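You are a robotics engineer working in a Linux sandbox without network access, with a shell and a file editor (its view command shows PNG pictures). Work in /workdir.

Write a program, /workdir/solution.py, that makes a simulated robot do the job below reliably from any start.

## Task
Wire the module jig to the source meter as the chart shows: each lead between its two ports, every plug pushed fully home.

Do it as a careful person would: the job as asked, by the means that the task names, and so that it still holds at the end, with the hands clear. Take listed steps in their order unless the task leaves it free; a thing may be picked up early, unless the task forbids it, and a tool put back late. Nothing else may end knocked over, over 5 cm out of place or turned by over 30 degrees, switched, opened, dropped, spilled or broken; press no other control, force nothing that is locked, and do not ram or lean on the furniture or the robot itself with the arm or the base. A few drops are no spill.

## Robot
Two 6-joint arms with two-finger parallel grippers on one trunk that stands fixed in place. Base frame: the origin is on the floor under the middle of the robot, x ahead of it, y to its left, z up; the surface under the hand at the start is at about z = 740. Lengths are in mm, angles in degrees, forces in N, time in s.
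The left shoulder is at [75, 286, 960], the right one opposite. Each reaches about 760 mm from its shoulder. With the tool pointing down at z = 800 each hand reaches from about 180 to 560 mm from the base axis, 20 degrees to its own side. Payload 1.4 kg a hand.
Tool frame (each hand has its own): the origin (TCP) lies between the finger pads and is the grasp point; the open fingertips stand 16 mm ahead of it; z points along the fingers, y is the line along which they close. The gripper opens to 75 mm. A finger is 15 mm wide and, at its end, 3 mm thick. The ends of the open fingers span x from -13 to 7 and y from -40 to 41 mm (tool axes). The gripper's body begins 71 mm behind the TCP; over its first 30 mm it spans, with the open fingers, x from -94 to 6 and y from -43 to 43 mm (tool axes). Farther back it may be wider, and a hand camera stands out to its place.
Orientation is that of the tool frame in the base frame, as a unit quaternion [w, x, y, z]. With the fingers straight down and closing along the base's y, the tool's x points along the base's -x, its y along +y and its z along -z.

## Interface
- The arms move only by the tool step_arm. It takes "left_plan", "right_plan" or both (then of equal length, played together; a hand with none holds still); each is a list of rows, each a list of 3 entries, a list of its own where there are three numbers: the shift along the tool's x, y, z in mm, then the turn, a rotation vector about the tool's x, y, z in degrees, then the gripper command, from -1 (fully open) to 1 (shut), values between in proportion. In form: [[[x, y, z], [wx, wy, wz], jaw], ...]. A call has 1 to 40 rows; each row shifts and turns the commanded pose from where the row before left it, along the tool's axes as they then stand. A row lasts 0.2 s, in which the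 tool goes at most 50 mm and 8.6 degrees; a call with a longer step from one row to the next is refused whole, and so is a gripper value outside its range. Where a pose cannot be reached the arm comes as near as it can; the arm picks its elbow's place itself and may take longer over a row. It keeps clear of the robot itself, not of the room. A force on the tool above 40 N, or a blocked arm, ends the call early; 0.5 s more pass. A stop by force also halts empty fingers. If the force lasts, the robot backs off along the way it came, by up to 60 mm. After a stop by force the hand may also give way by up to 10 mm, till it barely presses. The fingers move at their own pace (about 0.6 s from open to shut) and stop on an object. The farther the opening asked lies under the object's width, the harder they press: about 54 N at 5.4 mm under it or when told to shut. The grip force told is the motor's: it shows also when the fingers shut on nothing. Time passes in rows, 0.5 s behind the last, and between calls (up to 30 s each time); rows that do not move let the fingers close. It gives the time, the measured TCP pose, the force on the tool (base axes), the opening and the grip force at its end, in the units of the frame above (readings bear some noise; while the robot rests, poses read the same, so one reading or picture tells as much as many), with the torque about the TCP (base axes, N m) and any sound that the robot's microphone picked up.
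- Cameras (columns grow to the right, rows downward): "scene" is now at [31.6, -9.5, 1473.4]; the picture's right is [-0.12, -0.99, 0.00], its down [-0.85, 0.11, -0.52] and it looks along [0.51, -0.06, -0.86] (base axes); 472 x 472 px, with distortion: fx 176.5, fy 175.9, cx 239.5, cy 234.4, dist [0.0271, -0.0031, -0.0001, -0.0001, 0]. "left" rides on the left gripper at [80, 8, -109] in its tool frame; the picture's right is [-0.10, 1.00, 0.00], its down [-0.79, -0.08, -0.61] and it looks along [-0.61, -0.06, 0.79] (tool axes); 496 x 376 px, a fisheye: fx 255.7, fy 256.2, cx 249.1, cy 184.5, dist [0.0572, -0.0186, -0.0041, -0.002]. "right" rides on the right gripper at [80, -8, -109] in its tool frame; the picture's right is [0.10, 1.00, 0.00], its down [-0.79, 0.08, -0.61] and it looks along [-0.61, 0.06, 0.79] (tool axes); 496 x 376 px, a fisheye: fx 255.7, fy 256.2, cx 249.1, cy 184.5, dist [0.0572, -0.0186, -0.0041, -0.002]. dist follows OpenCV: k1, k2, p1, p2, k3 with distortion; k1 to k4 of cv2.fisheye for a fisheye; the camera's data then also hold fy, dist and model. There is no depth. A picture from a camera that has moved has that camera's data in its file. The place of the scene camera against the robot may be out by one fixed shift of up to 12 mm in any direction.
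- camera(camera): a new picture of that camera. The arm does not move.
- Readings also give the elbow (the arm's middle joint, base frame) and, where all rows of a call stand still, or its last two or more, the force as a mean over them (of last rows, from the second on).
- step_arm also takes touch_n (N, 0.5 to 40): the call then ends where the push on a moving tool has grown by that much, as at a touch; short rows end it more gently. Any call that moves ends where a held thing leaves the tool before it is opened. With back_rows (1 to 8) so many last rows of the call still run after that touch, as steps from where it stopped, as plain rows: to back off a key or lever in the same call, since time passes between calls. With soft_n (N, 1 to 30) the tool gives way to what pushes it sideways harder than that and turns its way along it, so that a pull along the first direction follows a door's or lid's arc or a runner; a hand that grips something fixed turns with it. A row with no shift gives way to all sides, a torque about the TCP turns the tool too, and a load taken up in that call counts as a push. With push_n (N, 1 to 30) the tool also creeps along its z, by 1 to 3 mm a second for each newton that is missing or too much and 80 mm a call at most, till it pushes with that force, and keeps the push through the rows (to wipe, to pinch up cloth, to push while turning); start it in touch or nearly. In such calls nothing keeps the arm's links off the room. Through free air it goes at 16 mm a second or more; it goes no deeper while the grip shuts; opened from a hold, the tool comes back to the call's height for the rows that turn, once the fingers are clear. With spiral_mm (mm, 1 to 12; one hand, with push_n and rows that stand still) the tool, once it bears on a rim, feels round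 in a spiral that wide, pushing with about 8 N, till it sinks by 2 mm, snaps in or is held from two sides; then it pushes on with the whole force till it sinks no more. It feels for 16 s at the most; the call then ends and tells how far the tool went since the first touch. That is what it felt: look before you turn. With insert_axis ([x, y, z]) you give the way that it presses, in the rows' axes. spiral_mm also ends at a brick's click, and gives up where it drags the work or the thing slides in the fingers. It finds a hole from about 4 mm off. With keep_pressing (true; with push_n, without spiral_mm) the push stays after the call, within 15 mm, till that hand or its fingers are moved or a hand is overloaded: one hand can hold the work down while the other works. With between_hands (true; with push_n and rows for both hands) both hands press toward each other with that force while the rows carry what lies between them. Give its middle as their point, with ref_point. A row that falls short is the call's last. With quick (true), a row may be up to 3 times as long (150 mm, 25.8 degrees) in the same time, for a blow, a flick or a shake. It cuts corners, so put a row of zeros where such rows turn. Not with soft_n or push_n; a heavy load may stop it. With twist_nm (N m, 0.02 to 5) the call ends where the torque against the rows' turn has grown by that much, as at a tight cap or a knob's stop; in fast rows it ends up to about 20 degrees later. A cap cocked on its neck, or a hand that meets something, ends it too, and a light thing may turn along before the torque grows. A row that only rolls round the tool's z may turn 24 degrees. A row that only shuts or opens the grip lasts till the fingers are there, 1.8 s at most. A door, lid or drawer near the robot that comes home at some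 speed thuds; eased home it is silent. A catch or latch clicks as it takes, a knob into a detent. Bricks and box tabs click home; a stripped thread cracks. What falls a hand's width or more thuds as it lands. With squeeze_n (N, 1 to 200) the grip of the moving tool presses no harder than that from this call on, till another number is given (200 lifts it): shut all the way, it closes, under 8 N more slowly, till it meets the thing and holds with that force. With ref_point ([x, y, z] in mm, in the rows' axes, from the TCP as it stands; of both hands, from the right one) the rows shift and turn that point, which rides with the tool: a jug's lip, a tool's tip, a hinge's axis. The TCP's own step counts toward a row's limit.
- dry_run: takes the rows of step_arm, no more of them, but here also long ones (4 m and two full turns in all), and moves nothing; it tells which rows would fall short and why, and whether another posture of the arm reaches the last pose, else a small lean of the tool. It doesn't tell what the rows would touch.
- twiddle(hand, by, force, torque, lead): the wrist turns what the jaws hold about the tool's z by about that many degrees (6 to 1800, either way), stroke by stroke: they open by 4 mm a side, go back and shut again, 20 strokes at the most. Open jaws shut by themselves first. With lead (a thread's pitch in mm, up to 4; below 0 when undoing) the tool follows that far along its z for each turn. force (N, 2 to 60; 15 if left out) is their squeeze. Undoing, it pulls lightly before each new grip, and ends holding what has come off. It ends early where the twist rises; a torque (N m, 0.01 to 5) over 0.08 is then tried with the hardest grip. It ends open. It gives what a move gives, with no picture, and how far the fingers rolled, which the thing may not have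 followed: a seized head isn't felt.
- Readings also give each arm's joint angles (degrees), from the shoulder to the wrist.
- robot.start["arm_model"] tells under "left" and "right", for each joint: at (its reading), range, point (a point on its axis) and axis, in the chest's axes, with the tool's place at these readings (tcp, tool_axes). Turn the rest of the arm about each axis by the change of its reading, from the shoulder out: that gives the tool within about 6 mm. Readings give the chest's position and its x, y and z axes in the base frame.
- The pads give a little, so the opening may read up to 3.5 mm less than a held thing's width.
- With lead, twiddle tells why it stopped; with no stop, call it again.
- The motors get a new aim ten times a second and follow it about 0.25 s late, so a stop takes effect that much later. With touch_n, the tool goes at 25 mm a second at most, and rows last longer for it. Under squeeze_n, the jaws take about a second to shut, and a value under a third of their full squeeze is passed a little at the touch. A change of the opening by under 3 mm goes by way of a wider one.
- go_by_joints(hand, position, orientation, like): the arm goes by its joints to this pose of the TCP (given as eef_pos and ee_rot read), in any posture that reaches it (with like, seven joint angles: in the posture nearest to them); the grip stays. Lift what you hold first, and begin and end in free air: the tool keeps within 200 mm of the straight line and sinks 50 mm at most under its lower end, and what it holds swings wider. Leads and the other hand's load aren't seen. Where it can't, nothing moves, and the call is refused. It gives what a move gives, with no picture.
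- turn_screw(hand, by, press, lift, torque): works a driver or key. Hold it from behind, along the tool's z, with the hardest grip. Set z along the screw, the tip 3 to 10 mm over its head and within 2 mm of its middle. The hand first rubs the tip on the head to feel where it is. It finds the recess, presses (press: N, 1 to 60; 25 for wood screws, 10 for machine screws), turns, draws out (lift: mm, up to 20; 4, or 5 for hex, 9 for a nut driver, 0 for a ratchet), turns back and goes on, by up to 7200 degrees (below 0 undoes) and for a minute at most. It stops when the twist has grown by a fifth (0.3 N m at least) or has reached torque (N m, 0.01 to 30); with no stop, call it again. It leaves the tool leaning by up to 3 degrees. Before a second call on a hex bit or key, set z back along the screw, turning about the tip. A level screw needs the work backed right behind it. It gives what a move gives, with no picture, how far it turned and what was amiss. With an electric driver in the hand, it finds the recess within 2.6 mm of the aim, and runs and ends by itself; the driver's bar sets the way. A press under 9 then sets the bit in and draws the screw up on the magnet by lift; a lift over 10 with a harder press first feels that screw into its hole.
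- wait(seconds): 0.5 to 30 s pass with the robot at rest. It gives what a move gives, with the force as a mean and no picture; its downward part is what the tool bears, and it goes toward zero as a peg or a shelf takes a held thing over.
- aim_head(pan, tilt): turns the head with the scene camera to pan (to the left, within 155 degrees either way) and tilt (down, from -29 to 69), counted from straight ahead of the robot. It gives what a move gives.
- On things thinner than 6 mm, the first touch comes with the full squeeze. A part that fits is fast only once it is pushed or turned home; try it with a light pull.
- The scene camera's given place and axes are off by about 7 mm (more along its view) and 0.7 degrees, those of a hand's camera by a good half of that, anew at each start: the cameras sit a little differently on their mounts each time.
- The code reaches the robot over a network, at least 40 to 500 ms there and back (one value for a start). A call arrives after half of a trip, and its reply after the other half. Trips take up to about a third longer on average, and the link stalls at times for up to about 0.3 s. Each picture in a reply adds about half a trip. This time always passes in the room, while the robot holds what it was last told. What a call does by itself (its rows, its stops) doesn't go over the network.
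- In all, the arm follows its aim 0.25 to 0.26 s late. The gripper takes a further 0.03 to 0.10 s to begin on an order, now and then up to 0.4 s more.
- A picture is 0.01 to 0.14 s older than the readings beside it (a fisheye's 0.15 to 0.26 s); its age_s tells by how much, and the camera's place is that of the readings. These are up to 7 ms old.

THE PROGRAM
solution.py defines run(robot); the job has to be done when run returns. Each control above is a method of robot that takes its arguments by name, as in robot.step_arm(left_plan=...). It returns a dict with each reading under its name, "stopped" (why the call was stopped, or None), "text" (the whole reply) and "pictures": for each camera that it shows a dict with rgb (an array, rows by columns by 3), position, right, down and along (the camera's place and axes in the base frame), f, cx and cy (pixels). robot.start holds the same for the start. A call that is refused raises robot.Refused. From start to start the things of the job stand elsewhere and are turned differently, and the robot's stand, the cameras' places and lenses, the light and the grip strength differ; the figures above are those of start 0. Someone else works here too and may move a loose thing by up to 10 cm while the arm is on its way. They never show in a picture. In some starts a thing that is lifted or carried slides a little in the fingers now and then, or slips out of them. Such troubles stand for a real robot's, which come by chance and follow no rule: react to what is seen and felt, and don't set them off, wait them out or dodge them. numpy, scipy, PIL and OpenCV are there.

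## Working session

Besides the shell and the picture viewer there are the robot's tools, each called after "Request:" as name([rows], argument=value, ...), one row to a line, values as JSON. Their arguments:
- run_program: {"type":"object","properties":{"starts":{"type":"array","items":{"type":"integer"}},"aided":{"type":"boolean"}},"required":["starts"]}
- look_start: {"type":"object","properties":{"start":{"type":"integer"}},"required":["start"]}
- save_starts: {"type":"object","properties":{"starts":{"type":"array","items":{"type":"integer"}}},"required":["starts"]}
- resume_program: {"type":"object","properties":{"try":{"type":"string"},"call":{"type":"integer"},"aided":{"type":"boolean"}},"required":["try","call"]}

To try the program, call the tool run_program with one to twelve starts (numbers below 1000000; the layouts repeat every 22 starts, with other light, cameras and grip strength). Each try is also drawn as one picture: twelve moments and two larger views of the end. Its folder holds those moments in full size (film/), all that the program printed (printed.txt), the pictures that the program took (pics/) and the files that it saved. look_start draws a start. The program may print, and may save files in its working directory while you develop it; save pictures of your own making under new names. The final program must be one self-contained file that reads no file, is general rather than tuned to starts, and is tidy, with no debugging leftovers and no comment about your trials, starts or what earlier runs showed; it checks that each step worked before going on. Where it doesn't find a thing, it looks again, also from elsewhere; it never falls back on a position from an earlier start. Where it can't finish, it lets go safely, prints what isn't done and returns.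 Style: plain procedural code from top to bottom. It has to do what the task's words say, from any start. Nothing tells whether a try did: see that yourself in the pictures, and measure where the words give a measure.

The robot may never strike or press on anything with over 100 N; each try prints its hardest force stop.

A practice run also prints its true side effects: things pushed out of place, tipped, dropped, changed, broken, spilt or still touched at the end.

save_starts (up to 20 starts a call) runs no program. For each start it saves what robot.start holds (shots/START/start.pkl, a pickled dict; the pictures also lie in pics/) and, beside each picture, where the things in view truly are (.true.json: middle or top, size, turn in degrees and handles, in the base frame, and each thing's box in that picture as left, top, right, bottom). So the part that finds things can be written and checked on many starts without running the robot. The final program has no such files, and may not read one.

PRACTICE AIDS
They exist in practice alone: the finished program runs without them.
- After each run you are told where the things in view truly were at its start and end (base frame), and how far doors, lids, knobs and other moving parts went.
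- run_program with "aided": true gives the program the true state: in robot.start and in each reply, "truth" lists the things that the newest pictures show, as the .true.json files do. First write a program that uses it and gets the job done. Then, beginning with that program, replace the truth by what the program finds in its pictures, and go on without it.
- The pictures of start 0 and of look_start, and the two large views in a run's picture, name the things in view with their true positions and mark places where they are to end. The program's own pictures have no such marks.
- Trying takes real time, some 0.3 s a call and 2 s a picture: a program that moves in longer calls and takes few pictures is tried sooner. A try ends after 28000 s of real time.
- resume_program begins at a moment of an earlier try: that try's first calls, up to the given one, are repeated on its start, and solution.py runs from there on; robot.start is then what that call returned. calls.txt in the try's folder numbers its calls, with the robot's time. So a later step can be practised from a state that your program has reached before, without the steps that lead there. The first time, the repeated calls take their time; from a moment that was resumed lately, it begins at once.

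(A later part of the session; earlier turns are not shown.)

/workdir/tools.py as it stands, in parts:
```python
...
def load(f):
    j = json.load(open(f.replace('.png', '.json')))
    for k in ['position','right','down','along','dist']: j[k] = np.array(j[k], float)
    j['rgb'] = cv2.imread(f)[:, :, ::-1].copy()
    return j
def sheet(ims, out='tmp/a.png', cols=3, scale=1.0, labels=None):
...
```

View /workdir/runs/024_start20/film.png

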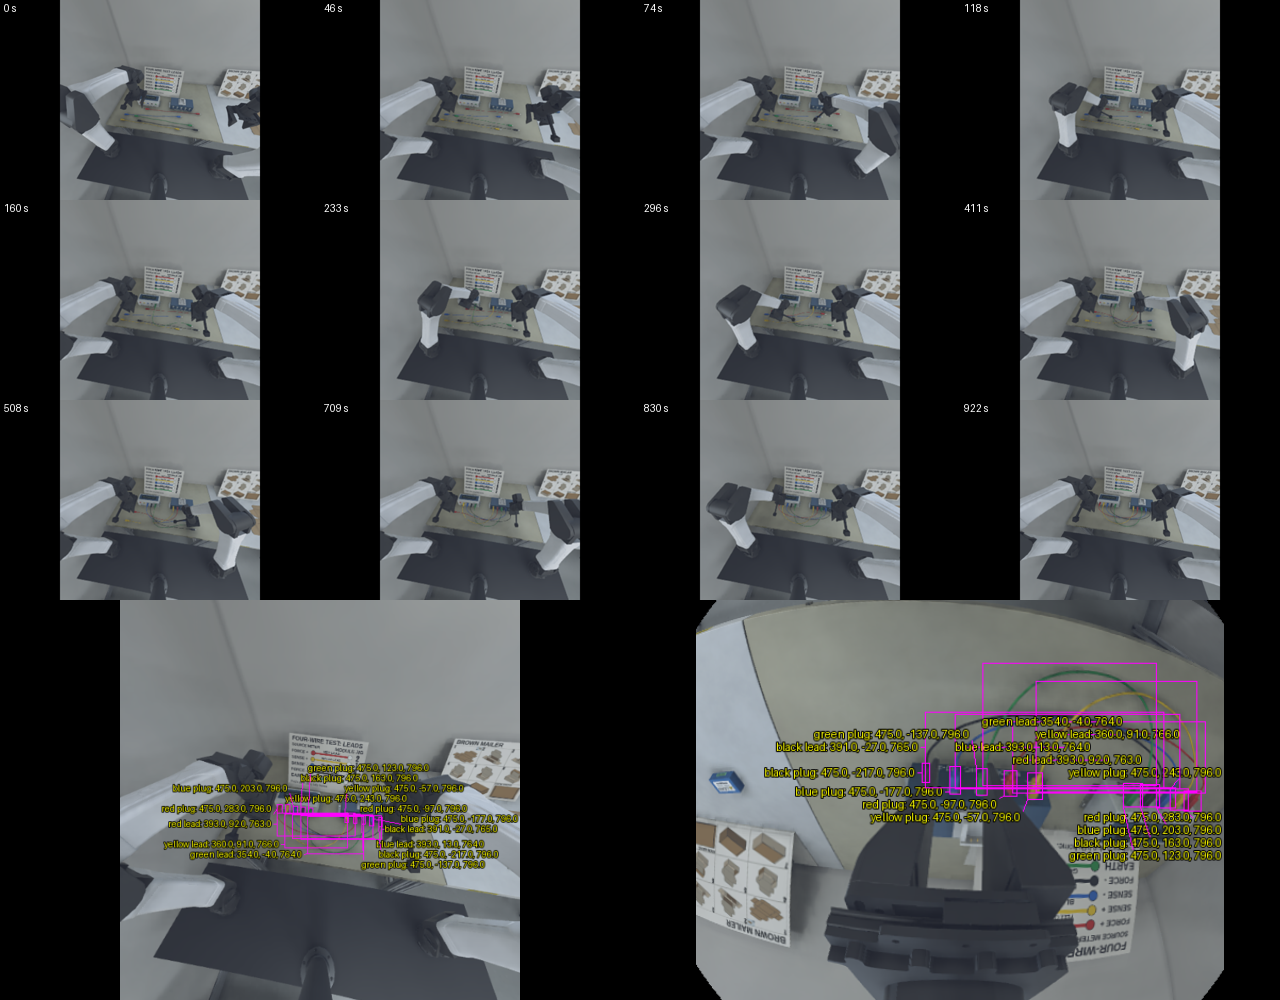

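```bash
cd /workdir && cat > t42.py <<'E'
import glob,re,json,cv2,numpy as np,pickle
from tools import sheet
out={}
for d in sorted(glob.glob('runs/024_*'),key=lambda d:int(d.split('start')[1])):
    C=[l.split() for l in open(d+'/calls.txt')]
    P={int(f.split('/')[-1].split('_')[0]):f for f in glob.glob(d+'/pics/*.png') if '/000_' not in f and 'scene' not in f}
    F=[P[k] for k in sorted(P)]; cams=[i for i,c in enumerate(C) if c[3]=='camera']; F=dict(zip(cams,F[-len(cams):]))
    s=''.join({'c':F.get(i,'_x').split('_')[-1][0].upper(),'g':'g','s':'.'}[c[3][0]] for i,c in enumerate(C))
    M=list(re.finditer('gLgR',s)); R=[(a.end(),s[a.end():b]) for a,b in zip(M,[m.start() for m in M[1:]]+[len(s)])]
    R=[r for r in R if re.search('[LR]',r[1])]
    def kind(i,t):
        ks=[i+j for j,ch in enumerate(t) if ch in 'LR']; return '%s%d/%d%s'%(s[ks[-1]],len(ks),len(t),'!'*t.count('g')),ks
    out[d]=(F,[kind(*r) for r in R],M[0].start(),s)
    print(d[14:],len(R),' '.join(k for k,_ in out[d][1]), '| setup stops',s[:M[0].start()].count('g'))
    for i,t in R:
        if 'g' in t: print('     ',i,t)
pickle.dump(out,open('tmp/r24.pkl','wb'))
ims=[]
for d in ('runs/024_start20','runs/024_start21'):
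    F,R,n,s=out[d]; im=cv2.imread(F[max(k for k in F if k<n)])[::-1,::-1,::-1]; ims.append(cv2.resize(im[100:376,60:436],None,fx=1.6,fy=1.6,interpolation=cv2.INTER_CUBIC))
sheet(ims,cols=2,labels=['20','21'])
E
python t42.py
```

```text
20 12 L9/27 R9/27 L4/17! L9/27 R4/15 R7/25! L8/25 R7/23 R7/23 L10/29 R10/32 L7/75 | setup stops 0
      111 .L.L.L.g...L.....
      182 .R.R.R.g...R.R.R.R.......
21 10 L11/34 R8/24 R7/25 L7/23 R7/23 L8/25 L8/25 R8/26 R7/23 L7/75 | setup stops 0
4401 12 L7/23 R9/27 L8/25 R7/23 R4/15 R7/23 L7/23 R7/23 L5/17 L9/27 R7/23 L9/79 | setup stops 0
4403 14 R5/17 R5/17 R8/25 L7/23 R7/23 L7/23 R8/25 L9/30 L4/15 L7/23 R5/17 R9/27 L7/23 R7/75 | setup stops 0
4404 12 R7/23 L8/25 L7/23 R5/17 R7/24! R7/23 L7/23 L5/20 L7/23 R7/23 R7/23 L9/79 | setup stops 0
      153 .R.R.R.g...R.R.R.R......
4407 12 R8/25 L9/27 R7/23 L7/23 L5/17 L7/23 R5/17 R8/25 L10/29 R8/25 L9/27 R8/77 | setup stops 0
4408 10 R7/23 L7/23 L8/25 R7/23 R7/23 L8/25 L7/23 R7/23 L7/25! R8/77 | setup stops 0
      269 .L.L.L.g...L.L.L.L.......
4409 19 R9/30 L7/23 R7/23 L7/23 R4/15 R11/36 L4/15 L7/23 R7/23 L9/27 R3/13 R4/19 R3/16 R3/16 R3/17 R3/16 R3/16!!! R7/23 L7/75 | setup stops 0
      448 R.R.R..g.g.g....
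4411 11 L8/27! R7/23 L10/32 R7/23 L7/23 R9/27 R7/23 L4/15 L8/25 R8/25 L8/77 | setup stops 0
      49 .L.L.L.g...L.L.L.L.L.......
4413 12 L7/23 R8/25 L4/15 L10/32 R5/17 R7/23 L7/23 R7/23 R9/27 L8/25 R7/23 L8/77 | setup stops 0
4415 13 L8/25 R4/15 R7/23 L4/15 L7/23 R8/25 L4/15 L7/25! R7/23 L9/27 R8/25 L7/23 R7/75 | setup stops 0
      220 .L.L.L.g...L.L.L.L.......
4417 12 L7/23 R8/25 L10/29 R7/23 R4/15 R8/25 L4/15 L7/23 L7/23 R9/27 R7/23 L7/75 | setup stops 0
```

View /workdir/tmp/a.png

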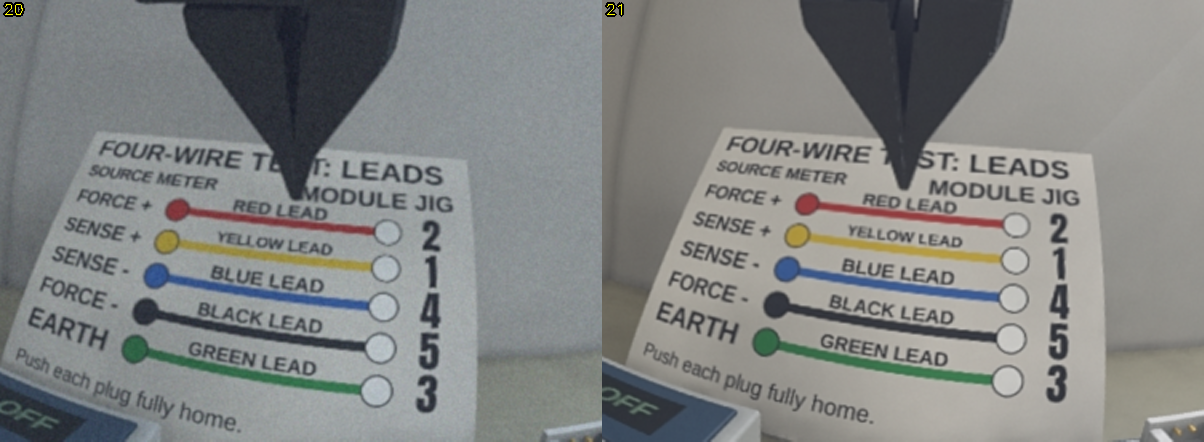

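```bash
cd /workdir && cat > t43.py <<'E'
import pickle,cv2,sys,json
from tools import sheet
F,R,n,s=pickle.load(open('tmp/r24.pkl','rb'))['runs/024_start4409']
ks=R[10][1]+R[11][1][:1]+R[11][1][-1:]+[R[12][1][0],R[12][1][-1],R[13][1][-1],R[14][1][-1],R[15][1][-1],R[16][1][-1],R[17][1][0]]
sheet([cv2.resize(cv2.imread(F[k])[::-1,::-1,::-1][160:330,130:370],None,fx=1.6,fy=1.6,interpolation=cv2.INTER_CUBIC) for k in ks],cols=4,labels=[str(k+1) for k in ks])
print([r[1] for r in R[10:18]]); print(s[R[10][1][0]-2:R[17][1][0]])
E
python t43.py
```

```text
[[327, 329, 331], [345, 347, 349, 356], [368, 370, 372], [388, 390, 392], [408, 410, 412], [429, 431, 433], [448, 450, 452], [469, 471, 473, 477, 479, 481, 483]]
gRR.R.R........gLgR.R.R.R......R......gLgR.R.R.R..........gLgR.R.R.R..........gLgR.R.R.R...........gLgR.R.R.R..........gLgRR.R.R..g.g.g....gLgR.
```

View /workdir/tmp/a.png

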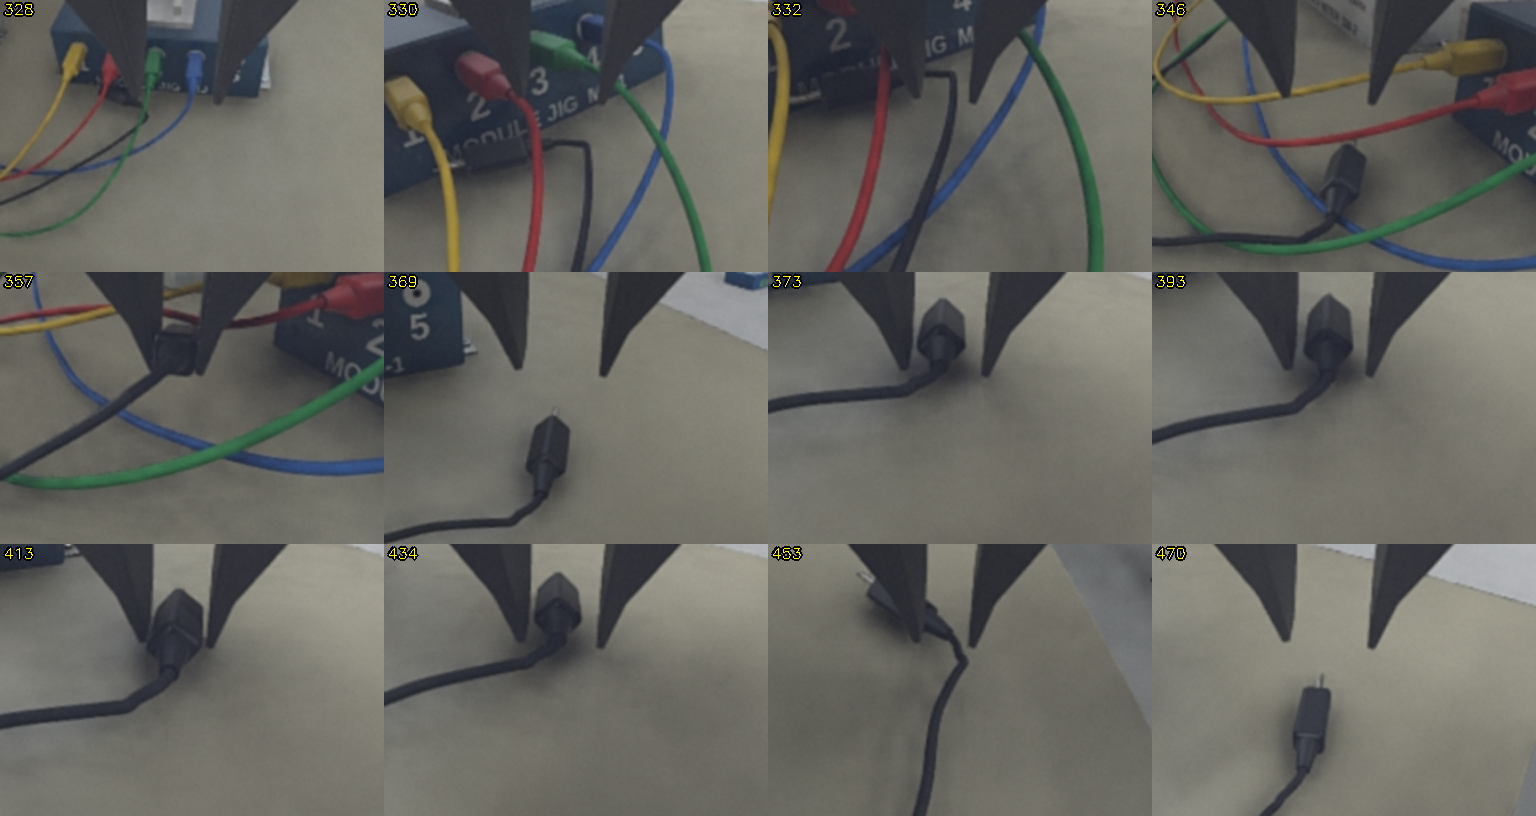

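```bash
cd /workdir && cat > t44.py <<'E'
import pickle,cv2,sys,json
from tools import sheet
D=pickle.load(open('tmp/r24.pkl','rb'))
F,R,n,s=D['runs/024_start4409']
ks=[max(k for k in F if k<R[i][1][0] and s[k]=='R') for i in (2,4,5,6,8)]+R[5][1][:1]+R[5][1][4:5]+R[5][1][-1:]
ims=[cv2.resize(cv2.imread(F[k])[::-1,::-1,::-1][150:340,100:400],(320,203),interpolation=cv2.INTER_CUBIC) for k in ks]; labs=['4409:%d'%(k+1) for k in ks]
sheet(ims,cols=4,labels=labs)
import shutil; shutil.copy('tmp/a.png','tmp/b.png')
ims=[];labs=[]
for d,(F,R,n,s) in D.items():
    for name,ks in R:
        if len(ks)<7 and not (d.endswith('4409') and ks[0]>320):
            ims.append(cv2.resize(cv2.imread(F[ks[-1]])[::-1,::-1,::-1][165:265,195:295],(150,150),interpolation=cv2.INTER_CUBIC)); labs.append('%s:%d'%(d[14:],ks[-1]+1))
sheet(ims,cols=10,labels=labs)
E
python t44.py
```

```text
(no output)
```

View /workdir/tmp/b.png

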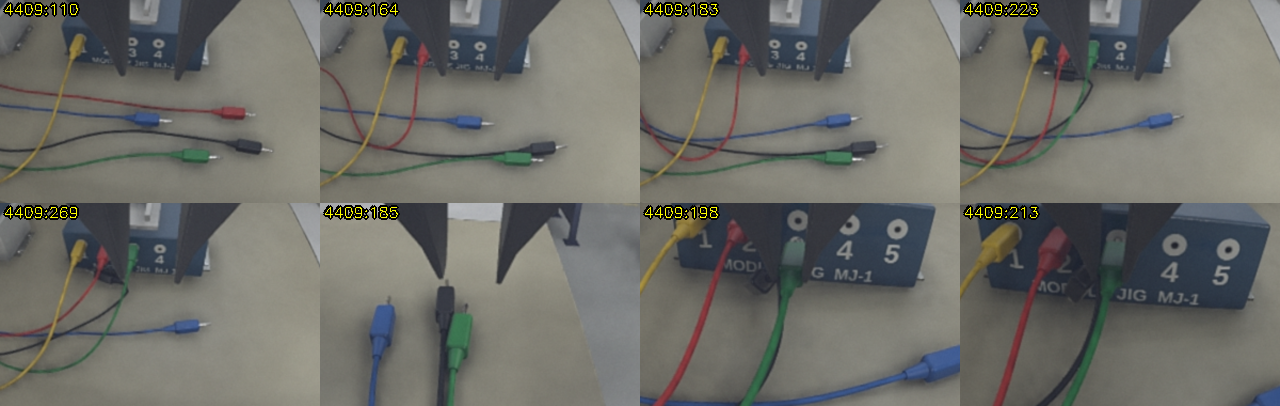

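View /workdir/tmp/a.png

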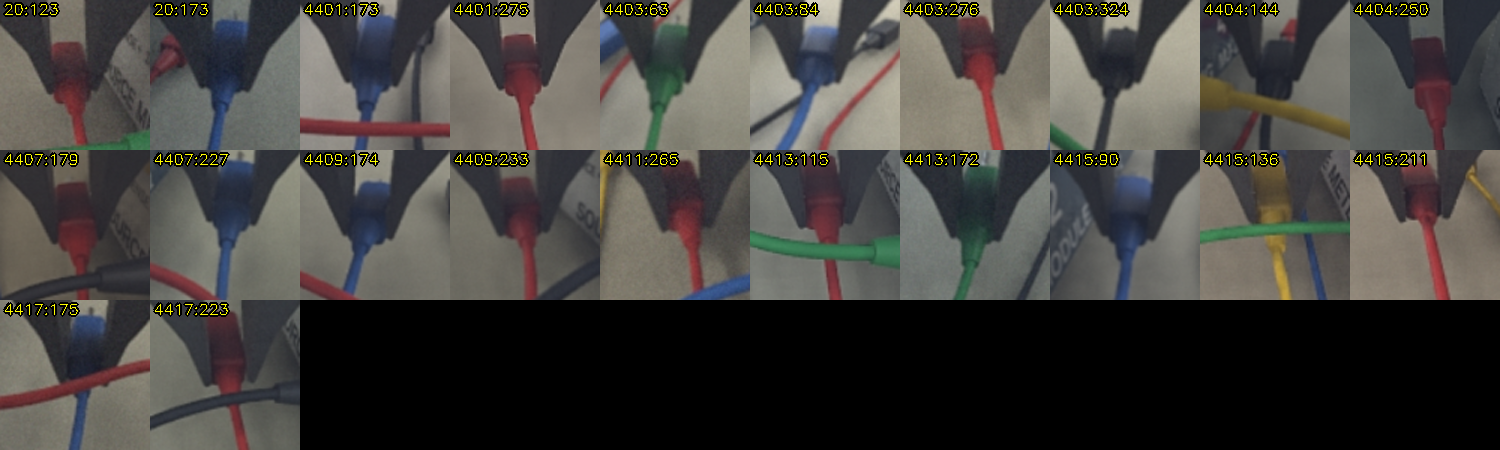

